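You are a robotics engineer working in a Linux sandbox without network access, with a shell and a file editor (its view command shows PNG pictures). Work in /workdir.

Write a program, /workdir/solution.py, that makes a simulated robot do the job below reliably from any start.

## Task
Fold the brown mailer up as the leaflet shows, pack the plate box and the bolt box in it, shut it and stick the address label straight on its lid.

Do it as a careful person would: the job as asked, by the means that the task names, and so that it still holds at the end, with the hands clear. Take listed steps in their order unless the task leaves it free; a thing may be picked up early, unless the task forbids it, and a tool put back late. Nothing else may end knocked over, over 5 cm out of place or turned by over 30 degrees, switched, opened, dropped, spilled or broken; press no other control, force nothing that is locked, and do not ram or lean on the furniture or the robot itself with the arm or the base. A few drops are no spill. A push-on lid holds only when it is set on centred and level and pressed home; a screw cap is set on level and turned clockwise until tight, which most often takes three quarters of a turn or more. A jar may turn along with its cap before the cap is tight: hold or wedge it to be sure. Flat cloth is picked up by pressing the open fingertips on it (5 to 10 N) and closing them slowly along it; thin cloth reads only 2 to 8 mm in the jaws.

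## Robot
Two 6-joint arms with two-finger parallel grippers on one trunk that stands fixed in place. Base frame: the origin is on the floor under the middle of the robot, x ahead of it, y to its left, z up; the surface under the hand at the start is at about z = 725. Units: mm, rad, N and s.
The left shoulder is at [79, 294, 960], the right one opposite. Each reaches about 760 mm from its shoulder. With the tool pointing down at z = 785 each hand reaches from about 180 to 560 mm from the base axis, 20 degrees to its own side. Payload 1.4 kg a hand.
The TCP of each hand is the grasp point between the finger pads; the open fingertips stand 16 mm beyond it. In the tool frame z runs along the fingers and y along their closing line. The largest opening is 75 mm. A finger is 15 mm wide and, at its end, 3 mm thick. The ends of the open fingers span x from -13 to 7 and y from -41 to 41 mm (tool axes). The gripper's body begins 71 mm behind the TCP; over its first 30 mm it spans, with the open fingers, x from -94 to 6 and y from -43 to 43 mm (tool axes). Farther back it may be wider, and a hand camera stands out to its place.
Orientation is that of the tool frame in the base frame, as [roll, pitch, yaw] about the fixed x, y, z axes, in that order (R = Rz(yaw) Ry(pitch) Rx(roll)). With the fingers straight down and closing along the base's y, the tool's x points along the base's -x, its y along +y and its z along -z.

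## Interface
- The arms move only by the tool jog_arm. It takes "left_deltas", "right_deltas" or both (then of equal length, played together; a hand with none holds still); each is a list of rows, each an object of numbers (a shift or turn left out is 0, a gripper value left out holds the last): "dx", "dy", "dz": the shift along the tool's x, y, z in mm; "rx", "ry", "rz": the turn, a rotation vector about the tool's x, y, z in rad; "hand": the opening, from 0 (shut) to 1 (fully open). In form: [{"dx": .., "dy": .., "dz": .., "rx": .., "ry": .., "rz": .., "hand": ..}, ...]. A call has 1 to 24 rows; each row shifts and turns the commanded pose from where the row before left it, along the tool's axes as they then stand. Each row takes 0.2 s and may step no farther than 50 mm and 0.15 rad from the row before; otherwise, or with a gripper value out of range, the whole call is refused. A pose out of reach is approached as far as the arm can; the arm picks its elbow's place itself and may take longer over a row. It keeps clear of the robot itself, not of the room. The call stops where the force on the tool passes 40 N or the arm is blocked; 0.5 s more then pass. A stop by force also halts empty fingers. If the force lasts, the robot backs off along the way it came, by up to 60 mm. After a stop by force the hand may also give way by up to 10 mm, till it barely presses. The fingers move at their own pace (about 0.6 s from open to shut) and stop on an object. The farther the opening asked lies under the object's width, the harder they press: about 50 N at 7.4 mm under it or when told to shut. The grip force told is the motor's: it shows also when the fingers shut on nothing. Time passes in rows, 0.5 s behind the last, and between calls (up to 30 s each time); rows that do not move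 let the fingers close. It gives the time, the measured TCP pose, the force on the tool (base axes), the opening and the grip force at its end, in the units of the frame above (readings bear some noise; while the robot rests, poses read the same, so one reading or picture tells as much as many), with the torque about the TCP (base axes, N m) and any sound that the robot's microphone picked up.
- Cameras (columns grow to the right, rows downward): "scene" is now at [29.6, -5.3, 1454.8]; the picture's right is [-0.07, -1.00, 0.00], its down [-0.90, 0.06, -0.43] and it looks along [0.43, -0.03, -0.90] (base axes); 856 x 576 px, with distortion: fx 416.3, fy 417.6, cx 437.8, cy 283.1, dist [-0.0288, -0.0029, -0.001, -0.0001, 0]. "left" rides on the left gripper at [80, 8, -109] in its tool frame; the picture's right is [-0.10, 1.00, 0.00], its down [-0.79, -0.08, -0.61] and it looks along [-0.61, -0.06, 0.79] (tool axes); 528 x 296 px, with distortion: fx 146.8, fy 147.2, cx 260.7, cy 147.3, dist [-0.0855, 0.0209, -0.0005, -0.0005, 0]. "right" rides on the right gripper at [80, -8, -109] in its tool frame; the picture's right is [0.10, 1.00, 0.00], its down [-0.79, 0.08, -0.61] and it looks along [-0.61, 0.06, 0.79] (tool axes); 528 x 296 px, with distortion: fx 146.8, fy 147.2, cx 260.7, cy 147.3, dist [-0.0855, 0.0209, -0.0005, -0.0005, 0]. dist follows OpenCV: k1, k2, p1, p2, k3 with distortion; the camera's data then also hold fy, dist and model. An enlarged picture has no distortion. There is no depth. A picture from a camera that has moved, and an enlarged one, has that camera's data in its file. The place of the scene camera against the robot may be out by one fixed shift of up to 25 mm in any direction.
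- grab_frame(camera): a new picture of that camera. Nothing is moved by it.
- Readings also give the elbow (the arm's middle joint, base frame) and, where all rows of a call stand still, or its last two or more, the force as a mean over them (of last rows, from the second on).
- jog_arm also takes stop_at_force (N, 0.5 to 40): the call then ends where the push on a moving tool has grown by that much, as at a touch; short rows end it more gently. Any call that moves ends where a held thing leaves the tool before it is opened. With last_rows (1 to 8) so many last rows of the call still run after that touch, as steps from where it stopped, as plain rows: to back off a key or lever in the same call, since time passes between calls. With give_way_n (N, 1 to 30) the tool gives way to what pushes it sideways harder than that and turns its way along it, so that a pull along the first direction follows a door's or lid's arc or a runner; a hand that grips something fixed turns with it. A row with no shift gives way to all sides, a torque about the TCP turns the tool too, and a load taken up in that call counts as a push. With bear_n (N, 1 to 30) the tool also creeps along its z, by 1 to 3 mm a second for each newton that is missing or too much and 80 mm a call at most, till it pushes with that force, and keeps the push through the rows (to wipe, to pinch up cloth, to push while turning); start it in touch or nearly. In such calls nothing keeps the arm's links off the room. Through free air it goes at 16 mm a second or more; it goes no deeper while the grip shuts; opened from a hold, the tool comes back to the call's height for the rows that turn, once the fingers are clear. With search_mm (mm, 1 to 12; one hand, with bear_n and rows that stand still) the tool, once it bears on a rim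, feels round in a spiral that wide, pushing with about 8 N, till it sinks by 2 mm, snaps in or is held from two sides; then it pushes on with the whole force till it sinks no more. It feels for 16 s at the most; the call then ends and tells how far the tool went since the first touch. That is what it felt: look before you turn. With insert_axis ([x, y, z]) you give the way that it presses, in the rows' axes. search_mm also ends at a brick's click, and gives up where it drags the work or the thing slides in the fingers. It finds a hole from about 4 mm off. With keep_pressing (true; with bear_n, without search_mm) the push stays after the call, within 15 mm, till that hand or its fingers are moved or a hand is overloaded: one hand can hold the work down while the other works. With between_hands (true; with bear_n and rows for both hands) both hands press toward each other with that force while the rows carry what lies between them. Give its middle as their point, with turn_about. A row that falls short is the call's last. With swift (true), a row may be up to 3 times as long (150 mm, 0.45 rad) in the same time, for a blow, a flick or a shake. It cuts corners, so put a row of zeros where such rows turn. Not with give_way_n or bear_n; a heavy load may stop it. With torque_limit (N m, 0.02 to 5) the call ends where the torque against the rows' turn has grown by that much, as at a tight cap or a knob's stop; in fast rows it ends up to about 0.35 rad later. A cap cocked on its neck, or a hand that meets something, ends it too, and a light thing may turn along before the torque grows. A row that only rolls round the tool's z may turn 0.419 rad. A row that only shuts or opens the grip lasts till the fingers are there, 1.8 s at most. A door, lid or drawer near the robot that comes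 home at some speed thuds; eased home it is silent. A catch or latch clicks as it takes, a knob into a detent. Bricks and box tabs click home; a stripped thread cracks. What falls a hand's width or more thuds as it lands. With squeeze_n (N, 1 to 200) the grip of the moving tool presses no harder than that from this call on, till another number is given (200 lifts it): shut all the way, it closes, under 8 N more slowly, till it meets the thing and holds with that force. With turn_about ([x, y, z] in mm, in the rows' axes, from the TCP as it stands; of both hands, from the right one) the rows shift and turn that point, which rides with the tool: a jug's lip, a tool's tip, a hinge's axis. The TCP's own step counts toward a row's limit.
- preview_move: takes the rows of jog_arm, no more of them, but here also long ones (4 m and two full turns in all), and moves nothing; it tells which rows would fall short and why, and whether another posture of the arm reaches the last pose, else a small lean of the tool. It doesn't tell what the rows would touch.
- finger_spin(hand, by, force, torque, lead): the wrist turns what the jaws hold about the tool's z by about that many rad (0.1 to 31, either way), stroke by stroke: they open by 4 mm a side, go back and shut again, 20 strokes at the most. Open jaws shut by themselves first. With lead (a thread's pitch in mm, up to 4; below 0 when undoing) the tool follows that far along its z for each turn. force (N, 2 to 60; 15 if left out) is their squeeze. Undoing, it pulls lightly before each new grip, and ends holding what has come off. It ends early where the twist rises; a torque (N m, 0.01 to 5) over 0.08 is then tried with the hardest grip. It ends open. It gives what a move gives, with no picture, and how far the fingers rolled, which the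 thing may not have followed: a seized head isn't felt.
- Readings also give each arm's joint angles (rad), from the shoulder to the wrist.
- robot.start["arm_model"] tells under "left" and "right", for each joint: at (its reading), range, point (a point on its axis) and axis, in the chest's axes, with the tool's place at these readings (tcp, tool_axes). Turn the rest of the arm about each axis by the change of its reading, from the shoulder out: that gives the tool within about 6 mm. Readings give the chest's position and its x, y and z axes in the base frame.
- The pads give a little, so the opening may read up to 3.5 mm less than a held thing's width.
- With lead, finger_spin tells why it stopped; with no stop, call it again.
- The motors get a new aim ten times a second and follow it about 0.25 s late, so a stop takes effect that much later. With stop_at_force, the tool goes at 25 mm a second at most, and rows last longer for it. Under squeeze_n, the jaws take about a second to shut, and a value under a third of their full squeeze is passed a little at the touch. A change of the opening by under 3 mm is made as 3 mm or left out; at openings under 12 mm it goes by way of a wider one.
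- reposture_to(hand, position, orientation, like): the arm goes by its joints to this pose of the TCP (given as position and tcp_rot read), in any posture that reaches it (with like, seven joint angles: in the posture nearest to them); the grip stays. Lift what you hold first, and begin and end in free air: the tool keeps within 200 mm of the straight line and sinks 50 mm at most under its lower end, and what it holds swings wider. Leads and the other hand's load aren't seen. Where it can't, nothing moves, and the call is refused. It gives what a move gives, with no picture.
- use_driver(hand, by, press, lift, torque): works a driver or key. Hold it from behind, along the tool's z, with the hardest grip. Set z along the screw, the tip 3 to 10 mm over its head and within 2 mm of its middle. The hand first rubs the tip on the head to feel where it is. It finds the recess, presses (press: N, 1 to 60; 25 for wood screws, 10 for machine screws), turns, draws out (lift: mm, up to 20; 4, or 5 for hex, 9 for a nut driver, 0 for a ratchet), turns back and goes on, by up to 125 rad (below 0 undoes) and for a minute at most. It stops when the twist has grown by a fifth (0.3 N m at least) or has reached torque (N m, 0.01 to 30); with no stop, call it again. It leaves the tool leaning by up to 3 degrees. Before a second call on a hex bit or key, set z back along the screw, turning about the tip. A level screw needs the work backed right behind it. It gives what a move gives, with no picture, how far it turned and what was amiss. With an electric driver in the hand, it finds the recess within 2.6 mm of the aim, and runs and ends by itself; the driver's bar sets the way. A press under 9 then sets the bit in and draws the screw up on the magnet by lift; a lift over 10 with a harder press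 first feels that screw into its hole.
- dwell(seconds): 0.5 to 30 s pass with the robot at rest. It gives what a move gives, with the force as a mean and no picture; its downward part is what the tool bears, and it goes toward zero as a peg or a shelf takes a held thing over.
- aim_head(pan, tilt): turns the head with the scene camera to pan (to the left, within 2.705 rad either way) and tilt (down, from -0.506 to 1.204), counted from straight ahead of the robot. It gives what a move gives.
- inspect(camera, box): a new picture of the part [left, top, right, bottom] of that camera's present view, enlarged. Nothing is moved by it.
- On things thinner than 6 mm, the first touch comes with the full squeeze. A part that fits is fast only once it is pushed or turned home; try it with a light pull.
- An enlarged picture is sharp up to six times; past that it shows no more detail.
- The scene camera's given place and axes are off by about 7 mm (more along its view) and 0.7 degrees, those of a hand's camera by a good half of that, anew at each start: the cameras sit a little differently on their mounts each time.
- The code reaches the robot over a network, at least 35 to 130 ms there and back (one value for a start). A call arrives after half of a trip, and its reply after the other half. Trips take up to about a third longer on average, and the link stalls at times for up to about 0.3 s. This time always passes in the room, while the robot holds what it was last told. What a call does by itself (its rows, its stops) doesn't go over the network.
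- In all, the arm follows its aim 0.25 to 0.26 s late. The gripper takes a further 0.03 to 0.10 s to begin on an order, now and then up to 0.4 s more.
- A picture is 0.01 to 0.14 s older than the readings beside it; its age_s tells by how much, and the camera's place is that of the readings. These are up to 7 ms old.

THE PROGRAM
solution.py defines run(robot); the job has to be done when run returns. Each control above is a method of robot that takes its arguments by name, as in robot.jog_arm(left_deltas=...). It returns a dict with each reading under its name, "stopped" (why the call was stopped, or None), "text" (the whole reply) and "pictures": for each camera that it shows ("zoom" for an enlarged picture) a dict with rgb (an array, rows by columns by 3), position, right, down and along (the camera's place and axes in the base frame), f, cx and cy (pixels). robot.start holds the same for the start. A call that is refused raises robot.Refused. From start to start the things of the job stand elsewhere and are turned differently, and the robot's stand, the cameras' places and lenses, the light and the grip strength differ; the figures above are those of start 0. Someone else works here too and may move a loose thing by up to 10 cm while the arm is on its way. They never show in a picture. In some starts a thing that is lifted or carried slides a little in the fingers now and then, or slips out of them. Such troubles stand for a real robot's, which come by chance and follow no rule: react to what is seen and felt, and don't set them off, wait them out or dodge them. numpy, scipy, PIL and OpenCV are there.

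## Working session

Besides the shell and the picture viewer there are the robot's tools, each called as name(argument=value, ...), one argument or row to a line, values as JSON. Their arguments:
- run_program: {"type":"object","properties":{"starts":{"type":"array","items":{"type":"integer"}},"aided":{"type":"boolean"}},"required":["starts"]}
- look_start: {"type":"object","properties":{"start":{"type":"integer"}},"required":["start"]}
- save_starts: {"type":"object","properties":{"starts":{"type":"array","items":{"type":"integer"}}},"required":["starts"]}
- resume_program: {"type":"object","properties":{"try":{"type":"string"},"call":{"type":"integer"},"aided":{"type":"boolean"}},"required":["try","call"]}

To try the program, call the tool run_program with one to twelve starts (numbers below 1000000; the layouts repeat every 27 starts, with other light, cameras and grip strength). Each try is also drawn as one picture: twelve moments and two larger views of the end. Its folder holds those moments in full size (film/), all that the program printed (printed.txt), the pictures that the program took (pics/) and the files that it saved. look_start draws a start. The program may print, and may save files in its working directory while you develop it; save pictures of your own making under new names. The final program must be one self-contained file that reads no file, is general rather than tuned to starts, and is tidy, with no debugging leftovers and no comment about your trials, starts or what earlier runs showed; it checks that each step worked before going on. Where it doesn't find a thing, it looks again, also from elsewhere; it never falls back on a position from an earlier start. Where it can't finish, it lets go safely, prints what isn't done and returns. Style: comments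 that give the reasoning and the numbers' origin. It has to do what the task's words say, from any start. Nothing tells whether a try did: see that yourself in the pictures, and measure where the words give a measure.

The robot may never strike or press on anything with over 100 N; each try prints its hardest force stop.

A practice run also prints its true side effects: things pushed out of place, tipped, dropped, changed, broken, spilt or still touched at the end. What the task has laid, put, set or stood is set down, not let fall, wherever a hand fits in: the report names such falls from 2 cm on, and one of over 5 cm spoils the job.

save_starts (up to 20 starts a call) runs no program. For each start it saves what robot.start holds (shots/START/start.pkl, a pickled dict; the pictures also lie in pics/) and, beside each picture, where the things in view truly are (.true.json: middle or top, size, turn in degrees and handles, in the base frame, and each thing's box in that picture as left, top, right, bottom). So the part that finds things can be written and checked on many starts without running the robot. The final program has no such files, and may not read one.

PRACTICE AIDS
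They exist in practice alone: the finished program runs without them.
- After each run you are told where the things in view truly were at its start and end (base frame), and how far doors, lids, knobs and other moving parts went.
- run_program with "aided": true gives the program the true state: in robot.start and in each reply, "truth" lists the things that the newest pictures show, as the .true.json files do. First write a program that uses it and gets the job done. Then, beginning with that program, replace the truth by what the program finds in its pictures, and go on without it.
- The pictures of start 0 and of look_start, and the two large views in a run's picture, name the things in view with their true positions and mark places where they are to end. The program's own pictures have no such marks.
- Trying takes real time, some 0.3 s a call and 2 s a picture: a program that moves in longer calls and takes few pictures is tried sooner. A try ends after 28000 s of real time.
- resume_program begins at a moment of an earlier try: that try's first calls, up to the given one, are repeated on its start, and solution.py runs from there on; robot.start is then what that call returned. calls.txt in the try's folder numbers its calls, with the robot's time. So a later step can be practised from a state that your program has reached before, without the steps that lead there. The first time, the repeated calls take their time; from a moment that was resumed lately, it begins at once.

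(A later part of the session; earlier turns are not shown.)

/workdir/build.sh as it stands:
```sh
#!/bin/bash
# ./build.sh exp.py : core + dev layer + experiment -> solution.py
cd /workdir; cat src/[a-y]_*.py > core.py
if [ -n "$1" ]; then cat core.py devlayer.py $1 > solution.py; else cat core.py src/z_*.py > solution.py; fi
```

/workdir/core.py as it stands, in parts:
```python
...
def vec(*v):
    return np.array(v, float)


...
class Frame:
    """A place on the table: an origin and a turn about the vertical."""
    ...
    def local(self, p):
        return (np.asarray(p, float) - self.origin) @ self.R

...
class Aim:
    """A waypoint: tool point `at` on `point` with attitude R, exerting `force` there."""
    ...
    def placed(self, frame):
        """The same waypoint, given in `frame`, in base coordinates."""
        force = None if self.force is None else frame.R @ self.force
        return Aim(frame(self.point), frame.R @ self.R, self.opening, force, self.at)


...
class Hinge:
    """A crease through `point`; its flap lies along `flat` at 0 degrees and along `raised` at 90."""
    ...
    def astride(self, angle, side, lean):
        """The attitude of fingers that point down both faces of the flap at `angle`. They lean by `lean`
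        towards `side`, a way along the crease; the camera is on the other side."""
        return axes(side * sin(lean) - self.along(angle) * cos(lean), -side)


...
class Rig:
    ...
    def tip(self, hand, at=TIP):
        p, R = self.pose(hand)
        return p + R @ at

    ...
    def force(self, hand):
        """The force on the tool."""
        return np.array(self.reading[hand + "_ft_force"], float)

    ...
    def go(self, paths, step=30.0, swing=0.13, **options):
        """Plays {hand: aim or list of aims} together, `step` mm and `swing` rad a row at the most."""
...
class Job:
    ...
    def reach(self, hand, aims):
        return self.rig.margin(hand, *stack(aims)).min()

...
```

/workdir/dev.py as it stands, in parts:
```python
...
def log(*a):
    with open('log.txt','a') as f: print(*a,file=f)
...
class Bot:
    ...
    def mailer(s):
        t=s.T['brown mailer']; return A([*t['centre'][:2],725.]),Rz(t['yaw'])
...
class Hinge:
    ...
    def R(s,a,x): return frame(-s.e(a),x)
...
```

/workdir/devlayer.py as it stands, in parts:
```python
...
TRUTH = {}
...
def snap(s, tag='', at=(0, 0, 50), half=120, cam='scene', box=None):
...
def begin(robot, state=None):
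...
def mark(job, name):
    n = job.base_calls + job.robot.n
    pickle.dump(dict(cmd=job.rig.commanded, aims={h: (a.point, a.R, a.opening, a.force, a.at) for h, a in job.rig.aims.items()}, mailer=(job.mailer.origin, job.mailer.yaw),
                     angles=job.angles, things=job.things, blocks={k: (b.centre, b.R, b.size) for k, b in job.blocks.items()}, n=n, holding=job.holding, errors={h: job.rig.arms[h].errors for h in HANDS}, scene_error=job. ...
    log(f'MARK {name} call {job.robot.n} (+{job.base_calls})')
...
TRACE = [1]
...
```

```bash
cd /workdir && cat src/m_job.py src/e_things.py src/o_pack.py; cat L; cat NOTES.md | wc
```

```text
# ---------------------------------------------------------------- the job

BASE = (-100, 100, -58, 58)


def stack(aims):
    return np.array([a.tcp for a in aims]), np.array([a.R for a in aims])


class Job:
    def __init__(self, robot):
        self.robot, self.rig = robot, Rig(robot)
        self.table = 725.0
        self.mailer, self.angles = None, {}
        self.blocks, self.things = {}, {}
        self.holding = None
        self.scene, self.scene_error = robot.start["pictures"]["scene"], (np.eye(3), np.zeros(3))

    # ------------------------------------------------------------ looking

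    def view(self, camera, points=None):
        """A new picture; with `points` an enlarged one of the part that shows them."""
        rig = self.rig
        error = self.scene_error if camera == "scene" else rig.camera_error(camera, rig.read(camera))
        balls = [rig.balls(h, rig.here(h)) for h in HANDS]
        balls = np.vstack([b[0] for b in balls]), np.concatenate([b[1] for b in balls])
        if points is None:
            picture = self.robot.grab_frame(camera=camera)["pictures"][camera]
            self.scene = picture if camera == "scene" else self.scene
        else:
            whole = View(self.scene, balls, error)
            pixels = whole.project(points)
            low, high = np.maximum(pixels.min(0) - 20, 0), np.minimum(pixels.max(0) + 20, whole.size - 1)
            picture = self.robot.inspect(camera=camera, box=[int(v) for v in (*low, *high)])["pictures"]["zoom"]
        return View(picture, balls, error)

    def find_blank(self):
        view = self.view("scene")
        frame = locate_card(view, {}, self.table)[1]
        card, share, _ = fit_card([view], Card(frame, {}), {"place": (15, 4), "camera": (3, 0.3)}, (8, 6, 4, 3, 3))
        self.mailer = card.frame
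        return share

    def look(self, place=(6, 2), cameras=("scene",), **creases):
        """Measures the mailer anew. The arguments say how far its place and creases may have changed."""
        region = self.mailer(np.vstack([card_points(self.angles), card_points({}, ["base"]) * 1.5]))
        views = [self.view(camera, region if camera == "scene" else None) for camera in cameras]
        slack = {"place": place, "camera": (0.7, 0.1), **{n: creases.get(n.replace(" ", "_"), 1.5) for n in CREASES}}
        card, share, covariance = fit_card(views, Card(self.mailer, self.angles), slack, (40, 30, 20, 12, 8, 5, 4, 4))
        self.note(f"look share {share:.2f} moved {self.mailer.local(card.frame.origin)[:2]} {card.frame.yaw - self.mailer.yaw:.1f}",
                  *[f"{n}={a:.0f}~{s:.1f}" for (n, a), s in zip(card.angles.items(), np.sqrt(np.diag(covariance))[3:]) if abs(a) > 3])
        self.mailer, self.angles = card.frame, card.angles
        self.shown(views, card)
        return share

    def shown(self, views, card):
        pass

    def viewpoints(self, hand, count):
        """Poses over the blank whose pictures show much of its outline, with the wrist as varied as can be."""
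        random, tree, outline = np.random.default_rng(1), self.obstacles(), self.mailer(card_points({}))
        options = []
        while len(options) < 150:
            R = pointing(random.uniform(-180, 180), random.uniform(0, 55), random.uniform(-180, 180))
            aim = Aim(self.mailer(random.uniform(-200, 200), random.uniform(-130, 250), random.uniform(60, 140)), R, 0)
            # The hand's camera sits 80 mm out and 109 mm back, and looks 38 degrees across the fingers.
            sight = unit(outline - aim.tcp - R @ vec(80, 0, -109)) @ R
            shown = (np.abs(sight @ vec(0.79, 0, 0.61)) < 0.85 * (sight @ vec(-0.61, 0, 0.79))) & (sight[:, 0] > -0.85)
            if shown.mean() > 0.55 and self.reach(hand, [aim]) > 0.2 and self.clearance(hand, [aim], tree)[0] > 50:
                options.append(aim)
        joints = self.rig.arms[hand].solve(*stack(options))[0]
        chosen = [int(np.argmax([a.point[2] - 200 * a.R[2, 2] for a in options]))]
        while len(chosen) < count:
            chosen.append(np.linalg.norm(joints[:, None] - joints[chosen], axis=2).min(1).argmax())
        return [options[chosen[0]]] + [options[i] for i in sorted(chosen[1:], key=lambda i: joints[i, 5])]

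    def calibrate(self):
        calibration = Calibration(self.rig, self.mailer)
        for hand in HANDS:
            for aim in self.viewpoints(hand, 8):
                self.travel(hand, aim)
                self.rig.wait(0.5)
                view = self.view(hand)
                _, share, covariance = fit_card([view], Card(self.mailer, {}), {"camera": (15, 5)}, (25, 25, 16, 12, 8, 5, 4, 3, 3))
                if share > 0.65:
                    misses = calibration.add_view(hand, view, covariance[-6:, -6:])
                    self.mailer = calibration.frame()
            # Pictures leave some doubt how far the camera is behind the fingertips; a touch settles it.
            options = [Aim(p, pointing(0, 0, 180), 0) for p in self.mailer(card_points({}, ("base", "front", "back", "lid")))
                       if abs(self.mailer.local(p)[0]) < 80 and -100 < self.mailer.local(p)[1] < 220]
            spot = max(options, key=lambda a: self.reach(hand, [a])).moved(CARD / 2 * UP)
            self.travel(hand, spot.moved(25 * UP))
            self.rig.touch(hand, spot)
            misses = calibration.add_touch(hand)
            self.mailer = calibration.frame()
            self.let_go(hand)
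            self.travel(hand, self.home(hand))
        view = self.view("scene", self.mailer(card_points({})))
        share = fit_card([view], Card(self.mailer, {}), {"camera": (15, 1)}, (40, 30, 16, 12, 8, 5, 4, 3, 3))[1]
        self.scene_error = view.error()
        self.note(f"calibrated {calibration.found * 10} misses {misses * 10} scene {share:.2f} {view.eye - view.told[0]}")

    # ------------------------------------------------------------ getting about

    def obstacles(self, card=True):
        clouds = list(self.things.values()) + ([self.mailer(card_points(self.angles))] if card else [])
        return cKDTree(np.vstack(clouds))

    def clearance(self, hand, aims, tree, table=True):
        """For each aim the arm's least distance from things, table, robot and other arm."""
        opening = self.rig.opening(hand) if aims[-1].opening is None else aims[-1].opening
        centres, radii = balls = arm_balls(self.rig.arms[hand], *stack(aims), opening)
        free = np.minimum(tree.query(centres)[0] - 3, centres[..., 2] - self.table + 20 * (not table)) - radii
        return np.minimum(free.min(-1), gap(balls, self.rig.balls(OTHER[hand])) - 15)

    def reach(self, hand, aims):
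        return self.rig.margin(hand, *stack(aims)).min()

    def room(self, hand, aims, names):
        """How much room (mm) aims in the mailer's frame leave to things and to the named panels.
        The distance from the arm's limits counts too, with 100 mm for a radian."""
        arm, aims = self.rig.arms[hand], [a.placed(self.mailer) for a in aims]
        tree = cKDTree(np.vstack([self.mailer(card_points(self.angles, names)), *self.things.values()]))
        commands = map(np.array, zip(*[arm.command(a) for a in aims]))
        balls = [arm_balls(arm, a.tcp, a.R, a.opening) for a in aims]
        free = min((tree.query(centres)[0] - radii).min() for centres, radii in balls)
        return min(free, 100 * self.reach(hand, aims), 100 * self.rig.margin(hand, *commands).min())

    def home(self, hand, aside=400):
        return Aim(vec(300, -SIDE[hand] * aside, self.table + 230), pointing(0, 10, 180), self.rig.aims[hand].opening)

    def travel(self, hand, goal):
        """Takes a hand that is clear of everything to `goal`. Where something is in the way, three
        waypoints (near the start, halfway, near the goal) are shifted at random till it is passed."""
        rig, tree, random = self.rig, self.obstacles(), np.random.default_rng(0)
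        start = Aim(rig.aims[hand].point, rig.aims[hand].R, goal.opening, at=rig.aims[hand].at)
        need = min(20, self.clearance(hand, [start, goal], tree).min() - 1)
        margin = min(0.06, self.reach(hand, [start, goal]) - 0.01)
        direct = rig.glide(hand, start, goal)
        anchors = start, direct[(len(direct) - 1) // 2], goal

        def rate(shifts):
            stops = [start] + [a.moved(shift) for a, shift in zip(anchors, shifts) if shift.any()] + [goal]
            path = [a for one, two in zip(stops, stops[1:]) for a in rig.glide(hand, one, two)]
            lack = np.maximum(need - self.clearance(hand, path, tree), 0) + 300 * np.maximum(margin - rig.margin(hand, *stack(path)), 0)
            return lack.sum() + 3 * lack.max() + 0.01 * np.abs(shifts).sum(), lack.max(), shifts, path
        best = rate(np.zeros((3, 3)))
        for attempt in range(400):
            if best[1] < 0.5 + attempt / 100:
                break
            change = random.normal((0, 0, 0.5), 1, (3, 3)) * random.choice((10, 30, 60)) * (random.random((3, 1)) < 0.6)
            best = min(best, rate(best[2] * (random.random() > 0.1) + change), key=lambda option: option[0])
        self.note(f"travel {hand} attempt {attempt} lack {best[1]:.0f} need {need:.0f}")
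        rig.go({hand: best[3]}, step=45, swing=0.145)

    def note(self, *text):
        pass

    # ------------------------------------------------------------ holding the card down

    def holder(self, hand, panel, cost, work=(), shapes=(), frames=()):
        """The best way for `hand` to stand with both fingertips on the rectangle `panel` (mailer frame). It
        keeps clear of the other hand's aims `work` and of the card as it is and in all `shapes`, and stays
        within reach if the mailer goes to `frames`. `cost` rates a spot in mm."""
        rig, (x0, x1, y0, y1, z) = self.rig, (*panel, CARD)[:5]
        options = []
        for stance, tilt, azimuth in itertools.product((62,), (0, 12, 24, 36), range(0, 360, 30)):
            for camera in (azimuth, azimuth + 180) if tilt else (azimuth,):
                R = pointing(azimuth, tilt, camera)
                dx, dy = np.abs(R[:2, 1]) * stance / 2 + 8
                if x1 - x0 > 2 * dx and y1 - y0 > 2 * dy:
                    options += [Aim((x, y, z), R, stance) for x in np.arange(x0 + dx, x1 - dx, 15)
                                for y in np.linspace(y0 + dy, y1 - dy, 5)]
        price = np.array([0.1 * cost(*a.point[:2]) + 0.35 * np.degrees(np.arccos(-a.R[2, 2])) for a in options])
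        tcp, R = stack(options)
        margin = np.min([rig.margin(hand, f(tcp), f.R @ R) for f in (self.mailer, *frames)], 0)
        other, work = rig.arms[OTHER[hand]], [a.placed(self.mailer) for a in work] + [rig.aims[OTHER[hand]]]
        poses = [pose for a in work for pose in ((a.tcp, a.R), other.true(*other.command(a)))]
        balls = arm_balls(other, *map(np.array, zip(*poses)), max(a.opening or 0 for a in work))
        worker = cKDTree(balls[0].reshape(-1, 3)), np.tile(balls[1], len(poses))
        cards = np.vstack([card_points(shape) for shape in (self.angles, *shapes)])
        tree = cKDTree(np.vstack([self.mailer(cards[cards[:, 2] > 10]), *self.things.values()]))
        best = -1e9, None
        for i in sorted(np.flatnonzero(margin > 0.15), key=lambda i: price[i]):
            if 20 - price[i] < best[0]:
                break
            aim = options[i].placed(self.mailer)
            centres, radii = rig.balls(hand, aim, aim.opening)
            pressed = rig.arms[hand].command(aim.moved(0, force=-26 * UP))
            if rig.margin(hand, *pressed) < 0.08:
                continue
            distance, nearest = worker[0].query([centres, arm_balls(rig.arms[hand], *pressed, aim.opening)[0]], 12)
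            apart = ((distance - worker[1][nearest]).min((0, 2)) - radii).min() - 3
            free = (tree.query([centres, centres + 25 * UP])[0] - radii).min() - 5
            score = sum(min(room, 20) / 2 + 5 * min(room - 7, 0) for room in (apart, free)) - price[i]
            if score > best[0]:
                best = score, options[i], free, apart
        self.note(f"holder {hand} free {best[2]:.0f} apart {best[3]:.0f} w {best[1].opening} at {best[1].point} z {best[1].R[:, 2] * 10} x {best[1].R[:, 0] * 10}")
        return best[1]

    def hold(self, hand, stand, force=26):
        aim = stand.placed(self.mailer)
        self.travel(hand, aim.moved(25 * UP))
        self.rig.press(hand, aim, force)
        self.holding = hand

    def let_go(self, hand, rise=30):
        aim, self.holding = self.rig.aims[hand], None
        self.rig.go({hand: [aim.moved(0), aim.moved(rise * UP)]}, step=15)

    def slide(self, hand, goal, panel=BASE, force=13):
        """Drags the mailer to the frame `goal` by two fingertips."""
        frames = self.mailer.towards(goal)
        stand = self.holder(hand, panel, lambda x, y: np.hypot(x, y - 30), frames=frames)
        self.hold(hand, stand, force)
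        # The card's friction on the table, about 0.35, bends the wrist back unless it is fed forward.
        aims = [stand.placed(frame) for frame in frames]
        self.rig.go({hand: [b.moved(0, force=force * (0.45 * unit(b.point - a.point + 1e-3 * UP) - UP))
                            for a, b in zip(aims, aims[1:])]}, step=10, swing=0.06)
        self.rig.go({hand: aims[-1].moved(0, force=-force * UP)})
        self.mailer = goal
        self.let_go(hand)

    # ------------------------------------------------------------ folding

    def play(self, hand, aims, **options):
        """Plays aims given in the mailer's frame. A hand that holds the card down leans against their push."""
        paths = {hand: [a.placed(self.mailer) for a in aims]}
        if self.holding == OTHER[hand]:
            stand = self.rig.aims[self.holding]
            paths[self.holding] = [stand.moved(0, force=stand.force * UP - (0 if a.force is None else 0.7 * a.force * (1 - UP)))
                                   for a in paths[hand]]
        self.rig.go(paths, **options)


# ---------------------------------------------------------------- seeing the boxes and the label

# Length, width and height (mm), measured off rectified pictures.
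SIZES = {"plate box": (125, 46, 20), "bolt box": (95, 50, 19), "label": (90, 75, 0)}
# The label lies on top of its feeder: the feeder's size, and how far its middle is behind the label's.
FEEDER, FEEDER_BEHIND = (120, 118, 75), 46


class Block:
    """A cuboid: its middle, its axes and its size along them."""

    def __init__(self, centre, R, size):
        self.centre, self.R, self.size = np.asarray(centre, float), R, np.asarray(size, float)

    def __call__(self, *p):
        return self.centre + np.asarray(p[0] if len(p) == 1 else p, float) @ self.R.T

    @property
    def yaw(self):
        return np.degrees(np.arctan2(self.R[1, 0], self.R[0, 0]))

    def points(self, pitch=10):
        grid = np.meshgrid(*[np.linspace(-a / 2, a / 2, int(a / pitch) + 2) for a in self.size])
        return self(np.stack(grid, -1).reshape(-1, 3))

    def rim(self, view):
        """Points on the outline as the view shows it: places, pixels, outward normals, the edges' numbers."""
        eye, rows = (view.eye - self.centre) @ self.R, []
        for number, (a, signs) in enumerate(itertools.product(range(3), itertools.product((-1, 1), repeat=2))):
            middle = np.insert(signs, a, 0) * self.size / 2
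            facing = np.delete(np.insert(signs, a, 0) * (eye - middle) > 0, a)
            if facing[0] != facing[1]:
                way = np.eye(3)[a]
                rows += [(*(middle + t * way), *way, number) for t in np.arange(3 - self.size[a] / 2, self.size[a] / 2 - 2, 3)]
        rows = np.array(rows)
        rows = rows[view.shows(self(rows[:, :3]))]
        points = self(rows[:, :3])
        pixels = view.project(points)
        normals = unit(view.project(points + rows[:, 3:6] @ self.R.T) - pixels + 1e-9)[:, ::-1] * (1, -1)
        normals *= np.sign(((pixels - view.project(self.centre)) * normals).sum(1, keepdims=True))
        return points, pixels, normals, rows[:, 6].astype(int)


def tint(view, name):
    """A picture in which the named thing is about 1 higher than table and card."""
    r, g, b = np.moveaxis(view.rgb, -1, 0)
    if name == "label":
        return np.log(view.rgb.min(-1) + 20) / 0.5
    return (2 * g - r - b if name == "plate box" else b - r) / (r + g + b + 30) / 0.17


def fit_block(view, name, block, slack, reaches=(12, 8, 5, 3, 2, 2)):
    """Fits a block to the thing's outline. `slack` says how far it may shift (mm) along and turn (degrees)
    about its own axes, `reaches` how far edges are sought (mm). Returns the block, the share of the shown
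    outline that was found, and the share of the whole outline that is."""
    # Blur makes a bright outline look wider; that is the seventh unknown, in pixels.
    image, prior, moved = tint(view, name), np.r_[slack, 0.7] + 1e-4, np.zeros(7)
    for reach in reaches:
        points, pixels, normals, _ = block.rim(view)
        if len(points) < 12:
            return block, 0.0, 0.0
        slope = view.gradient(points, normals)
        scale = np.linalg.norm(slope, axis=1)
        reach = int(max(reach * np.median(scale), 3))
        offset, height = peaks(-view.profiles(image, pixels, normals, reach) / 0.12, reach)
        noise = np.hypot(0.4, 0.5 * scale)
        rows = np.c_[slope @ block.R, np.radians(np.cross(points - block.centre, slope) @ block.R), 0 * scale + 1] / noise[:, None]
        errors, step = (offset - moved[6]) / noise, np.zeros(7)
        for spread in np.linspace(reach / np.median(noise) / 2, 1.5, 5):
            weight = 0.25 * (height > 1) / (1 + ((errors - rows @ step) / spread) ** 2) ** 2
            step = np.linalg.solve((rows.T * weight) @ rows + np.diag(prior ** -2.0), (rows.T * weight) @ errors - moved / prior ** 2)
        moved += step
        block = Block(block(step[:3]), block.R @ turn(np.radians(step[3:6])), block.size)
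    found = (height > 1) & (np.abs(errors) < 3)
    return block, found.mean(), found.sum() * 3 / (2 * block.size.sum())


def locate_thing(view, name, floor, size=None):
    """Searches the view for the named thing, lying level on the height `floor`. Gives None if it does not show."""
    size = vec(*(size or SIZES[name]))
    chart = Map(view, floor + size[2] * 0.6, 2.5)
    image = view.sample(tint(view, name), view.project(chart.points))
    if not chart.seen.any():
        return None
    level = np.median(image[chart.seen]) + (0.6 if name == "label" else 0.3)
    mask = cv2.morphologyEx(((image > level) & chart.seen).astype(np.uint8), cv2.MORPH_CLOSE, np.ones((3, 3)))
    best = 0.45, None
    for outline in cv2.findContours(mask, cv2.RETR_EXTERNAL, cv2.CHAIN_APPROX_NONE)[0]:
        (column, row), sides, angle = cv2.minAreaRect(outline)
        if not 0.3 < np.prod(sides) * chart.cell ** 2 / np.prod(size[:2]) < 2.5:
            continue
        centre = vec(*(Map.LOW + chart.cell * vec(row, column)), floor + size[2] / 2)
        for spin in (0, 90, -12, 12):
            guess = Block(centre, yawed(spin - angle + 90 * (sides[0] > sides[1])), size)
            block, share, whole = fit_block(view, name, guess, (20, 20, 0, 0, 0, 20), (20, 14, 8, 5, 3, 2, 2))
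            if name == "label":
                block = upright_label(view, block)
            if block is not None and share > 0.7 and whole > best[0]:
                best = whole, block
    return best[1]


def upright_label(view, block):
    """Turns the block so that its y runs from the barcode to the address; None if it has no barcode."""
    bands = block(np.array([[(x, y, 0) for x in range(-28, 29, 2) for y in ys] for ys in ((-22, -18, -14), (14, 18, 22), (-35, -34, -33))]))
    low, high, margin = view.sample(view.light, view.project(bands)).mean(1)
    # The barcode is half black, the band opposite to it nearly blank.
    if abs(high - low) < 0.15 or min(low, high) > margin - 0.15:
        return None
    return Block(block.centre, block.R @ yawed(180 * (high < low)), block.size)

    # ------------------------------------------------------------ packing

    def remember(self, name, block):
        self.blocks[name], self.things[name] = block, block.points()
        if name == "label":
            self.things["feeder"] = Block(block(0, FEEDER_BEHIND, -FEEDER[2] / 2), block.R, FEEDER).points()

    def survey(self, names):
        """Finds the named things with the scene camera, moving the arms out of its way as need be."""
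        missing = list(names)
        for aside in (None, 400, 150, 540):
            for hand in {"right" if name == "label" else "left" for name in missing if aside}:
                self.travel(hand, self.home(hand, aside))
            view = self.view("scene")
            for name in list(missing):
                floor = self.table + FEEDER[2] * (name == "label")
                block = locate_thing(view, name, floor)
                if block is not None:
                    block, share, _ = fit_block(self.view("scene", block.points()), name, block, (5, 5, 0, 0, 0, 3), (6, 4, 3, 2, 2))
                    self.note(f"survey {name} {block.centre} {block.yaw:.1f} share {share:.2f}")
                    self.remember(name, block)
                    missing.remove(name)
            if not missing:
                break
        return missing

    def lowering(self, name, size):
        """The box's way into the mailer, as (middle, attitude) in the mailer's frame. The fingers are too
        thick to stand between a box and a wall, so the first box goes to the back wall tilted."""
        x, tilt, ys = {"plate box": (-22, 22, (0, 8, 16, 31, 31)), "bolt box": (15, 0, (-14, -22, -23, -18, -18))}[name]
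        floor = CARD + size[1] / 2 * sin(tilt) + size[2] / 2 * cos(tilt)
        return [(vec(x, y, floor + up), turn(vec(np.radians(tilt), 0, 0))) for y, up in zip(ys, (80, 40, 20, 3, -1.5))]

    def choose_grip(self, hand, name):
        """The grip (an aim in the box's own axes) and the box's turn in the mailer that leave most room."""
        block, best = self.blocks[name], (-np.inf,)
        tree, way = self.obstacles(), self.lowering(name, block.size)
        for lean, end, along in itertools.product(range(-40, 41, 10), (0, 180), (-20, -10, 0, 10, 20)):
            R = yawed(end) @ axes(vec(sin(lean), 0, -cos(lean)), vec(1, 0, 0))
            grip = Aim((along, 0, 5 - block.size[2] / 2), R, block.size[1] + 22, at=fingertip(R, UP) * (1, 0, 1))
            picks = [Aim(block(grip.point) + up * UP, block.R @ R, grip.opening, at=grip.at) for up in (0, 60)]
            room = min(self.clearance(hand, picks, tree, table=False).min(), 100 * self.reach(hand, picks))
            for flip in (0, 180):
                puts = [Aim(p + Q @ yawed(flip) @ grip.point, Q @ yawed(flip) @ R, block.size[1] + 4, at=grip.at) for p, Q in way]
                rooms = room, self.room(hand, puts, ("lid", "tuck", "left wing", "right wing")), 4 * self.room(hand, puts, PANELS) + 20
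                score = sum(min(r, 25) + 4 * min(r - 10, 0) for r in rooms) - 0.2 * abs(along) - 0.15 * abs(lean)
                if score > best[0]:
                    best = score, grip, yawed(flip), rooms, (lean, end, along, flip)
        self.note("grip", best[4], np.array(best[3]))
        return best[1:3]

    def pack(self, hand, name):
        rig = self.rig
        for _ in range(4):
            del self.things[name]
            block, (grip, flip) = self.blocks[name], self.choose_grip(hand, name)
            self.things[name] = block.points()
            on = lambda block, up: Aim(block(grip.point) + up * UP, block.R @ grip.R, grip.opening, at=grip.at)
            self.travel(hand, on(block, 50))
            mend = rig.settle(hand, on(block, 50))
            view = self.view(hand)
            seen, share, whole = fit_block(view, name, block, (8, 8, 0, 0, 0, 4))
            self.note(f"hover {(seen.centre - block.centre) * 10} {seen.yaw - block.yaw:.1f} share {share:.2f} {whole:.2f}")
            self.seen_block(view, seen)
            if share > 0.7:
                break
        del self.things[name]
        rig.go({hand: [mend(on(seen, 20)), mend(on(seen, 0))]}, step=10)
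        rig.go({hand: [rig.aims[hand].moved(0, 0)] * 6}, squeeze_n=20)
        self.trace("gripped", hand)
        p, R = rig.pose(hand)
        held = Block((seen.centre - p) @ R * (1, 0, 1), grip.R.T, seen.size)
        rig.go({hand: rig.aims[hand].moved(45 * UP)}, step=10)
        self.trace("lifted", hand)

        def carrying(p, Q):
            return Aim(self.mailer(p), self.mailer.R @ Q @ flip @ held.R.T, 0, at=held.centre)
        way = self.lowering(name, held.size)
        rig.arms[hand].load = np.array([(*p, 5) for p in held.points(20)])
        self.travel(hand, carrying(*way[0]).moved(15 * UP))
        rig.arms[hand].load = np.zeros((0, 4))
        p, R = rig.pose(hand)
        view = self.view(hand)
        seen, share, whole = fit_block(view, name, Block(p + R @ held.centre, R @ held.R, held.size), (8, 1, 3, 1, 5, 1))
        self.note(f"held {held.centre * 10} {(seen.centre - p) @ R * 10} {np.degrees(rotvec(held.R.T @ R.T @ seen.R))} share {share:.2f} {whole:.2f}")
        self.seen_block(view, seen)
        mend = rig.settle(hand, carrying(*way[1]))
        rig.go({hand: [mend(carrying(*pose)) for pose in way[2:]]}, step=5)
        self.trace(f"down {self.mailer.local(rig.tip(hand, held.centre))}", hand)
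        rig.go({hand: [rig.aims[hand].moved(0, held.size[1] + 6)] * 3}, squeeze_n=200)
        self.trace("open", hand)
        last = rig.aims[hand]
        rig.go({hand: [last.moved(25 * last.R @ held.R[:, 2]), mend(carrying(*way[0])).moved(0, last.opening)]}, step=10)
        self.remember(name, Block(self.mailer(*way[-1][0][:2], CARD + held.size[2] / 2), self.mailer.R, held.size))
        self.trace("out", hand)

    def seen_block(self, view, block):
        pass
#!/bin/bash
W=${W:-170} /workdir/last.sh 400 | grep -v '^ *travel' | sed 's/, 72[0-9].0. yaw//; s/ tilt 0//; s/\. / /g; s/  */ /g; s/; the commanded pose is now the measured one//' | tail -${1:-60}
     52    1584    9131
```

```bash
cd /workdir && ls runs/092_start10 runs/092_start10/pics | head -40; W=220 ./L 30; cat shots/10/pics/*scene*.true.json | python3 -c "
import json,sys
d=json.load(sys.stdin)
d=d if isinstance(d,list) else d.get('things',d)
for t in d:
    if 'label' in t['name'] or 'feeder' in t['name']: print(t)
"
```

```text
runs/092_start10:
calls.txt
closed.pkl
film
film.png
lifted.pkl
log.txt
pics
pinched.pkl
printed.txt
solution.py
strip0.jpg
strip1.jpg

runs/092_start10/pics:
641_zoom.json
641_zoom.png
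647_scene.json
647_scene.png
648_zoom.json
648_zoom.png
654_scene.json
654_scene.png
655_zoom.json
655_zoom.png
656_zoom.json
656_zoom.png
658_zoom.json
658_zoom.png
659_zoom.json
659_zoom.png
661_zoom.json
661_zoom.png
662_zoom.json
662_zoom.png
664_zoom.json
664_zoom.png
665_zoom.json
665_zoom.png
667_zoom.json
/workdir/runs/092_start10/
 survey label [ 567 -249 800.] -123.2 share 1.00
MARK closed call 7 (+577)
[ 567 -249 800.] -123.18039730343416 {'name': 'address label', 'centre': [570.0, -256.0, 800.0], 'size': [90.0, 75.0, 0.0], 'yaw': -124.0, 'tilt': 0, 'foot_top_z': [800.0, 801.0]}
SNAP 0 1125s before w36.3 F[ 0 -0 -0.]: lid=91
SNAP 1 1125s before w36.3 F[ 0 -0 -0.]: lid=91
 label [ 5 6 -0.] -124.0 0 [800.0, 801.0] [90.0, 75.0, 0.0] tip [ -6 -42 1.]
SNAP 2 1127s under w36.3 F[ 1 -2 1.]: lid=91
SNAP 3 1127s under w36.3 F[ 1 -2 1.]: lid=91
 label [ 5 6 -0.] -124.0 0 [800.0, 801.0] [90.0, 75.0, 0.0] tip [ -6 -15 6.]
SNAP 4 1129s up w36.3 F[ 0 -0 -2.]: lid=91
SNAP 5 1129s up w36.3 F[ 0 -0 -2.]: lid=91
 label [5 6 5.] -124.0 0 [800.0, 809.0] [90.0, 75.0, 0.0] tip [ -6 -14 19.]
SNAP 6 1132s shut w0.1 F[-0 -1 2.]: lid=91
SNAP 7 1132s shut w0.1 F[-0 -1 2.]: lid=91
 label [6 7 7.] -124.0 0 [800.0, 813.0] [90.0, 75.0, 0.0] tip [ -5 -22 6.]
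MARK pinched call 24 (+577)
SNAP 8 1134s lift 20 w0.1 F[-0 3 -7.]: lid=91
SNAP 9 1134s lift 20 w0.1 F[-0 3 -7.]: lid=91
 label [6 6 7.] -123.0 0 [800.0, 814.0] [90.0, 75.0, 0.0] tip [ -6 -23 8.]
SNAP 10 1136s lift 45 w0.3 F[-3 5 -9.]: lid=91
SNAP 11 1136s lift 45 w0.3 F[-3 5 -9.]: lid=91
 label [7 7 8.] -123.0 0 [800.0, 816.0] [90.0, 75.0, 0.0] tip [ -5 -22 10.]
SNAP 12 1139s lift 80 w0.3 F[ -1 0 -11.]: lid=91
SNAP 13 1139s lift 80 w0.3 F[ -1 0 -11.]: lid=91 | [379.0, -6.0 -91
 label [14 -6 13.] -122.0 2 [803.0, 823.0] [90.0, 75.0, 0.0] tip [ 2 -32 17.]
MARK lifted call 33 (+577)
{'name': 'address label', 'centre': [570.0, -256.0, 800.0], 'size': [90.0, 75.0, 0.0], 'yaw': -124.0, 'tilt': 0, 'foot_top_z': [800.0, 801.0], 'box': [536, 270, 570, 286]}
```

View /workdir/runs/092_start10/strip0.jpg

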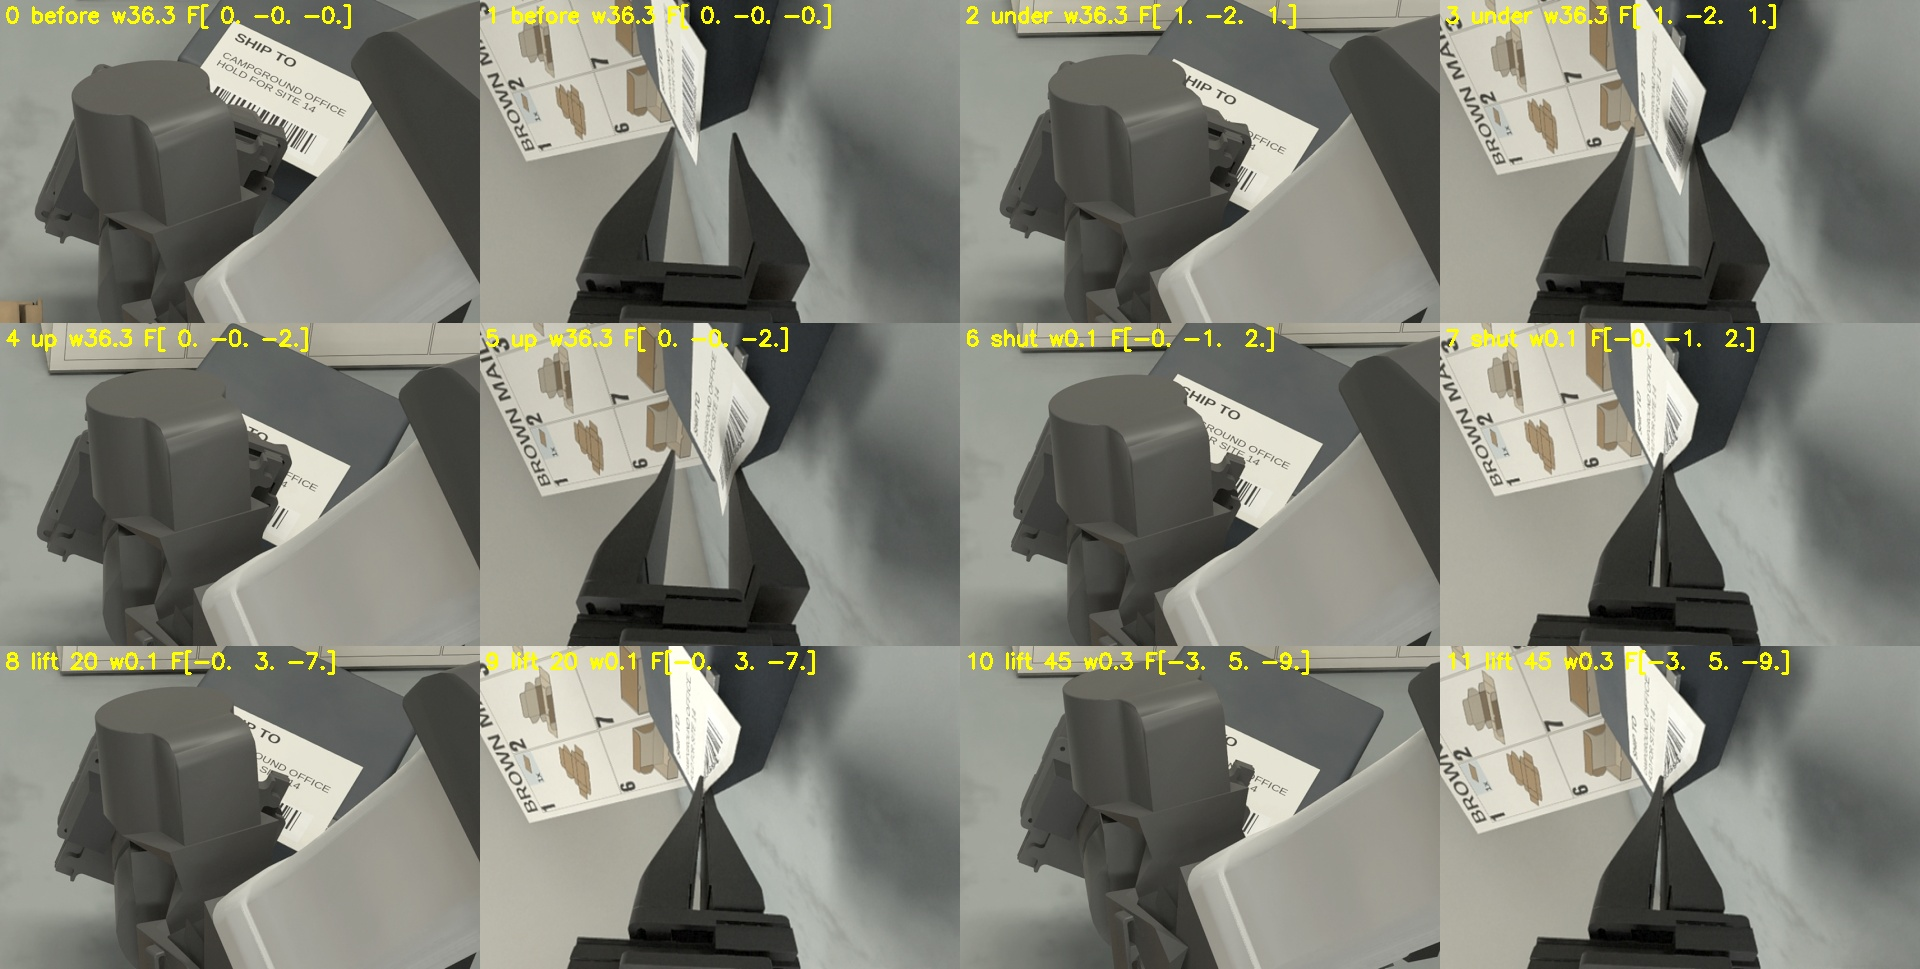

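```bash
cd /workdir && cat > exp.py <<'EOF'
def lab(job, tag, hand='right', pics=True):
    r = job.rig.reading; L = job.blocks['label']
    tag = f"{tag} w{r[hand + '_gripper_width']:.1f} F{L.R.T @ job.rig.force(hand)}"
    job.snap(tag, cam=hand, box=[150, 70, 380, 226])
    t = TRUTH['address label']; log('   label', (t['centre'] - L.centre) @ L.R, t['yaw'], t['tilt'], t['foot_top_z'], t['size'], 'tip', (job.rig.tip(hand) - L.centre) @ L.R)
@guarded
def run(robot):
    job = begin(robot, '/workdir/runs/092_start10/pinched.pkl'); rig = job.rig; TRACE[0] = 0; DEC[0] = 0; ONLY[0] = 'lid$'
    L = job.blocks['label']; F = Frame(L.centre, L.yaw)
    H = Hinge(vec(0, -13.5, 0), vec(0, -1, 0))
    def at(y, z, a, f=None): return Aim((0, y, z), H.astride(a, vec(-1, 0, 0), 20), 0, f).placed(F)
    for y, z, a in ((-20, 6, 45), (-16, 9, 65), (-12, 10, 85), (-8, 14, 95), (0, 20, 100), (15, 30, 100), (30, 40, 100), (45, 50, 100), (50, 65, 100), (50, 85, 100)):
        if job.reach('right', [at(y, z, a)]) < 0.03: log('reach', y, z, a)
        rig.go({'right': at(y, z, a)}, step=4, swing=0.06); lab(job, f'{y} {z} {a}')
    mark(job, 'lifted')
    job.snap('end', at=job.mailer.local(job.rig.tip('right')), half=80)
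EOF
./build.sh exp.py && python3 dry.py 10 'WARN|reach'
```

```text
dry ok 10 calls 15 s; cpu 0.3
reach 0 20 100
WARN run:1810 right margin -0.20 cmd -0.30 gap 524
reach 15 30 100
WARN run:1810 right margin -0.55 cmd -0.66 gap 525
reach 30 40 100
WARN run:1810 right margin -0.91 cmd -1.02 gap 526
reach 45 50 100
WARN run:1810 right margin -1.29 cmd -1.40 gap 527
reach 50 65 100
WARN run:1810 right margin -1.50 cmd -1.61 gap 527
reach 50 85 100
WARN run:1810 right margin -1.65 cmd -1.76 gap 527
```

```bash
cd /workdir && sed -i 's/for y, z, a in (.*):/for y, z, a in ((-20, 6, 45), (-16, 9, 60), (-12, 10, 70), (-6, 14, 70), (2, 20, 70), (15, 30, 65), (30, 40, 55), (40, 50, 50), (45, 65, 40), (45, 85, 30)):/' exp.py && ./build.sh exp.py && python3 dry.py 10 'WARN|reach'
```

```text
dry ok 10 calls 14 s; cpu 0.3
```

resume_program(
  try="092_start10",
  call=601,
  aided=true,
)

```text
start 10: the program ran to its end; ended at 1148 s after 22 calls; force stops 0; side effects: kit label is still touched; picture: runs/093_start10/film.png
truly, at the start (base frame, mm): brown mailer middle [394.0, 21.0, 726.0], turned -90.0 degrees; plate box middle [336.0, 366.0, 735.0], turned -179.0 degrees; brown mailer inside top [398.0, 21.0, 728.0], turned -90.0 degrees; bolt box middle [536.0, 351.0, 734.0], turned 176.0 degrees; address label middle [570.0, -256.0, 800.0], turned -124.0 degrees; brown mailer left inner wall middle [394.0, 230.0, 726.0], turned to 0.0 degrees (shut 90.0, open 0.0); brown mailer left wall top middle [394.0, 196.0, 726.0], turned to 0.0 degrees (shut 90.0, open 0.0); brown mailer left outer wall middle [394.0, 161.0, 726.0], turned to 0.0 degrees (shut 90.0, open 0.0); brown mailer right front ear middle [302.0, -111.0, 726.0], turned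 to -0.0 degrees (shut 90.0, open 0.0); brown mailer front wall middle [301.0, 21.0, 726.0], turned to 0.0 degrees (shut 90.0, open 0.0); brown mailer left front ear middle [302.0, 153.0, 726.0], turned to -0.0 degrees (shut 90.0, open 0.0); brown mailer left back ear middle [486.0, 153.0, 726.0], turned to 0.0 degrees (shut 90.0, open 0.0); brown mailer right outer wall middle [394.0, -119.0, 726.0], turned to 0.0 degrees (shut 90.0, open 0.0); brown mailer right wall top middle [393.0, -154.0, 726.0], turned to 0.0 degrees (shut 90.0, open 0.0); brown mailer right inner wall middle [393.0, -188.0, 726.0], turned to 0.0 degrees (shut 90.0, open 0.0); brown mailer right back ear middle [485.0, -112.0, 726.0], turned to 0.0 degrees (shut 90.0, open 0.0)
truly, at the end (base frame, mm): brown mailer middle [379.0, -6.0, 726.0], turned -91.0 degrees; address label middle [571.0, -269.0, 810.0], turned -117.0 degrees; label feeder middle [612.0, -289.0, 764.0], turned -117.0 degrees; brown mailer right wall top middle [378.0, -111.0, 790.0], turned to 87.1 degrees (shut 90.0, open 0.0); brown mailer right outer wall middle [378.0, -114.0, 758.0], turned to 89.6 degrees (shut 90.0, open 0.0); brown mailer right inner wall middle [378.0, -107.0, 759.0], turned to 92.2 degrees (shut 90.0, open 0.0); brown mailer right lid wing middle [378.0, -103.0, 764.0], turned to 89.1 degrees (shut 90.0, open 0.0); brown mailer back wall middle [440.0, -7.0, 758.0], turned to 91.2 degrees (shut 90.0, open 0.0); leaflet middle [814.0, -369.0, 858.0], turned -87.0 degrees; brown mailer lid middle [380.0, -6.0, 787.0], turned to 91.0 degrees (shut 90.0, open 0.0); brown mailer tuck flap middle [322.0, -5.0, 757.0], turned to 91.5 degrees (shut 90.0, open 0.0); brown mailer front wall middle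 [317.0, -5.0, 758.0], turned to 89.3 degrees (shut 90.0, open 0.0); brown mailer left wall top middle [381.0, 100.0, 790.0], turned to 86.8 degrees (shut 90.0, open 0.0); brown mailer left outer wall middle [381.0, 103.0, 758.0], turned to 89.6 degrees (shut 90.0, open 0.0); brown mailer left inner wall middle [381.0, 96.0, 759.0], turned to 92.5 degrees (shut 90.0, open 0.0); brown mailer left lid wing middle [381.0, 92.0, 764.0], turned to 89.1 degrees (shut 90.0, open 0.0)
truly, parts that move: brown mailer left inner wall turns from 90 (shut) to 0 (open) degrees: 0 at the start, 0 to 92.5 on the way, 92.5 at the end; brown mailer left wall top turns from 90 (shut) to 0 (open) degrees: 0 at the start, 0 to 86.8 on the way, 86.8 at the end; brown mailer left outer wall turns from 90 (shut) to 0 (open) degrees: 0 at the start, 0 to 89.6 on the way, 89.6 at the end; brown mailer right front ear turns from 90 (shut) to 0 (open) degrees: -0 at the start, -0 to -0 on the way, -0 at the end; brown mailer front wall turns from 90 (shut) to 0 (open) degrees: 0 at the start, 0 to 89.3 on the way, 89.3 at the end; brown mailer left front ear turns from 90 (shut) to 0 (open) degrees: -0 at the start, -0 to -0 on the way, -0 at the end; brown mailer left back ear turns from 90 (shut) to 0 (open) degrees: 0 at the start, 0 to 0 on the way, 0 at the end; brown mailer right outer wall turns from 90 (shut) to 0 (open) degrees: 0 at the start, 0 to 89.6 on the way, 89.6 at the end
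```

```bash
cd /workdir && W=220 ./L 30
```

```text
/workdir/runs/093_start10/
SNAP 0 1134s -20 6 45 w0.1 F[-3 -0 1.]: lid=91
 label [6 7 9.] -124.0 0 [800.0, 818.0] [90.0, 75.0, 0.0] tip [ -5 -19 8.]
SNAP 1 1135s -16 9 60 w0.1 F[-4 0 -2.]: lid=91
 label [ 7 8 11.] -124.0 0 [800.0, 822.0] [90.0, 75.0, 0.0] tip [ -5 -17 9.]
SNAP 2 1137s -12 10 70 w0.1 F[ 1 -2 -0.]: lid=91 | [379.0, -6.0 -91
 label [ 8 8 12.] -124.0 0 [800.0, 824.0] [90.0, 75.0, 0.0] tip [ -5 -14 9.]
SNAP 3 1138s -6 14 70 w0.1 F[ 1 -4 0.]: lid=91
 label [ 8 8 12.] -124.0 0 [800.0, 825.0] [90.0, 75.0, 0.0] tip [ -5 -14 9.]
SNAP 4 1139s 2 20 70 w0.1 F[-0 -4 -1.]: lid=91
 label [ 9 9 12.] -124.0 0 [800.0, 825.0] [90.0, 75.0, 0.0] tip [ -4 -13 9.]
SNAP 5 1141s 15 30 65 w0.1 F[-0 -4 -0.]: lid=91
 label [ 8 8 12.] -124.0 0 [800.0, 825.0] [90.0, 75.0, 0.0] tip [ -4 -12 9.]
SNAP 6 1142s 30 40 55 w0.3 F[ 1 -8 -1.]: lid=91
 label [ 8 8 12.] -124.0 0 [800.0, 824.0] [90.0, 75.0, 0.0] tip [ -3 -12 8.]
SNAP 7 1144s 40 50 50 w0.3 F[-2 -6 0.]: lid=91
 label [ 8 8 12.] -123.0 0 [800.0, 823.0] [90.0, 75.0, 0.0] tip [ -1 -10 7.]
SNAP 8 1146s 45 65 40 w0.3 F[ 2 -9 -1.]: lid=91
 label [10 10 11.] -122.0 0 [800.0, 822.0] [90.0, 75.0, 0.0] tip [ 2 -10 7.]
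SNAP 9 1148s 45 85 30 w0.3 F[ 4 -10 -1.]: lid=91
 label [15 14 10.] -117.0 1 [800.0, 821.0] [90.0, 75.0, 0.0] tip [ 9 -5 8.]
MARK lifted call 20 (+601)
SNAP 10 1148s end: lid=91
```

View /workdir/runs/093_start10/strip0.jpg

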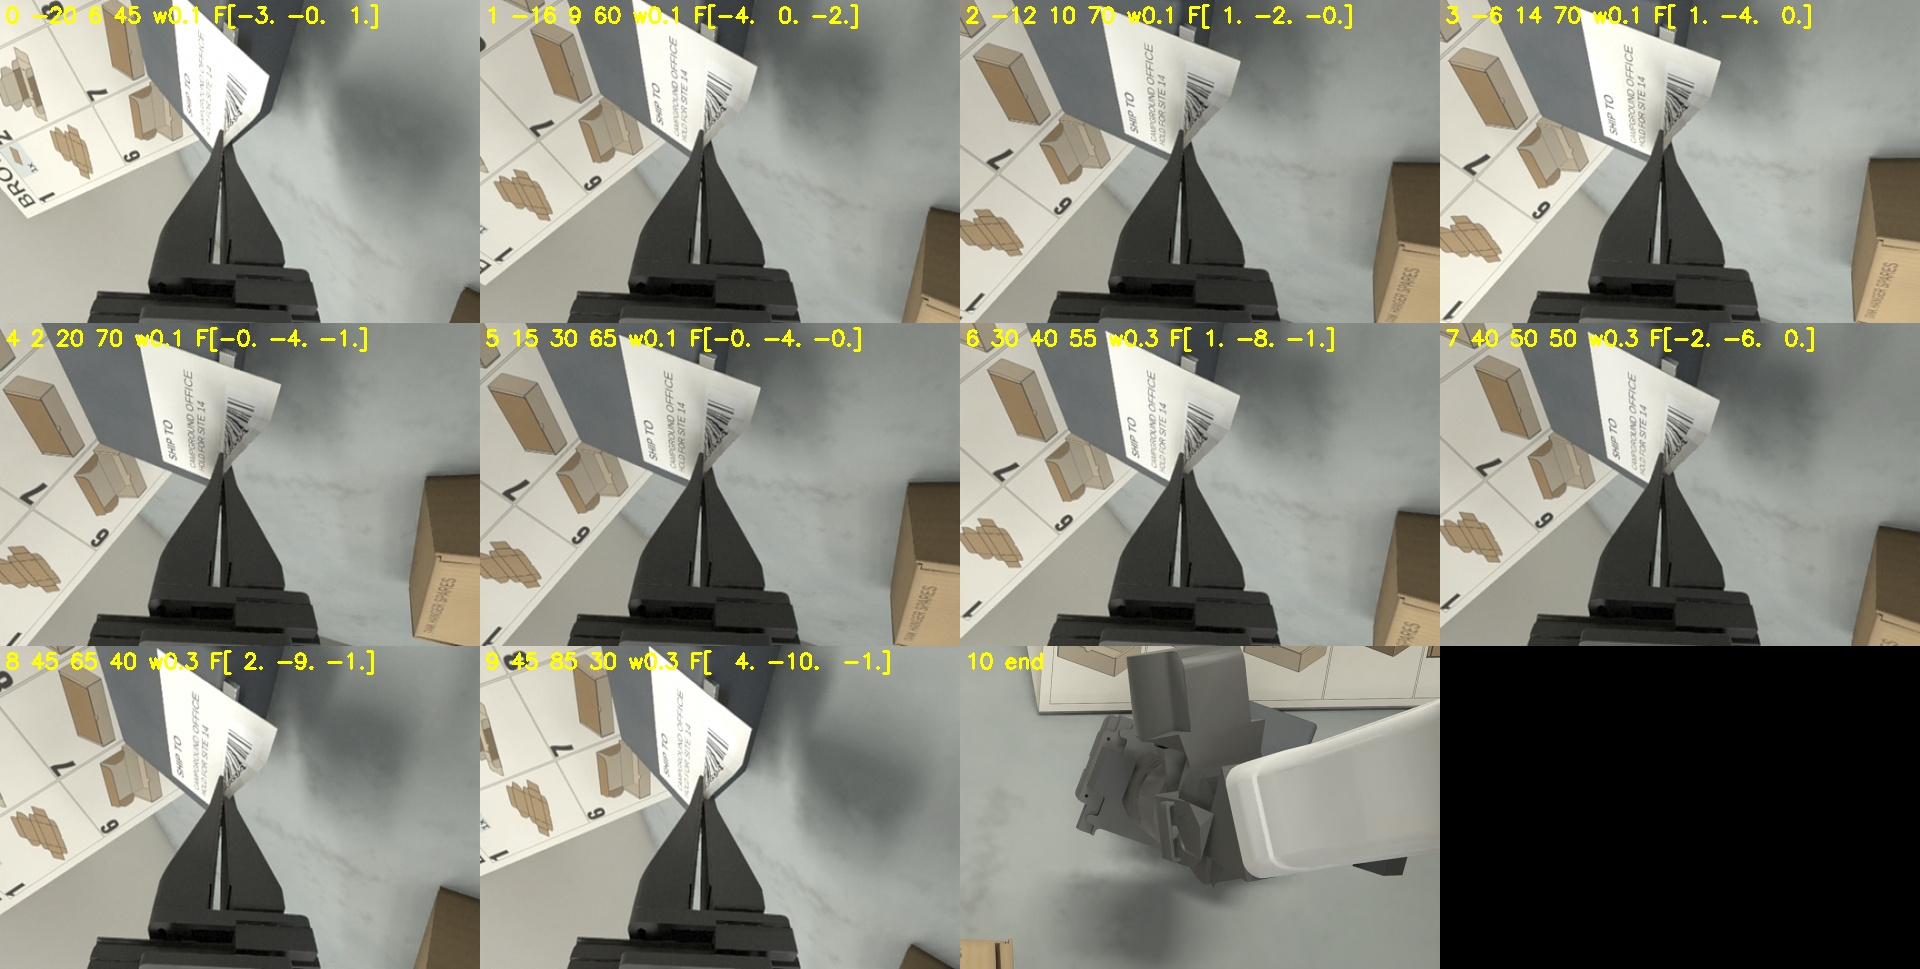

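```bash
cd /workdir && sed -i 's/for y, z, a in (.*):/for y, z, a in ((-28, 3, 25), (-34, 3, 20), (-42, 3, 20), (-52, 3, 20), (-65, 3, 20), (-80, 3, 20), (-100, 3, 20), (-120, 3, 20)):/' exp.py && ./build.sh exp.py && python3 dry.py 10 'WARN|reach'
```

```text
dry ok 8 calls 11 s; cpu 0.2
```

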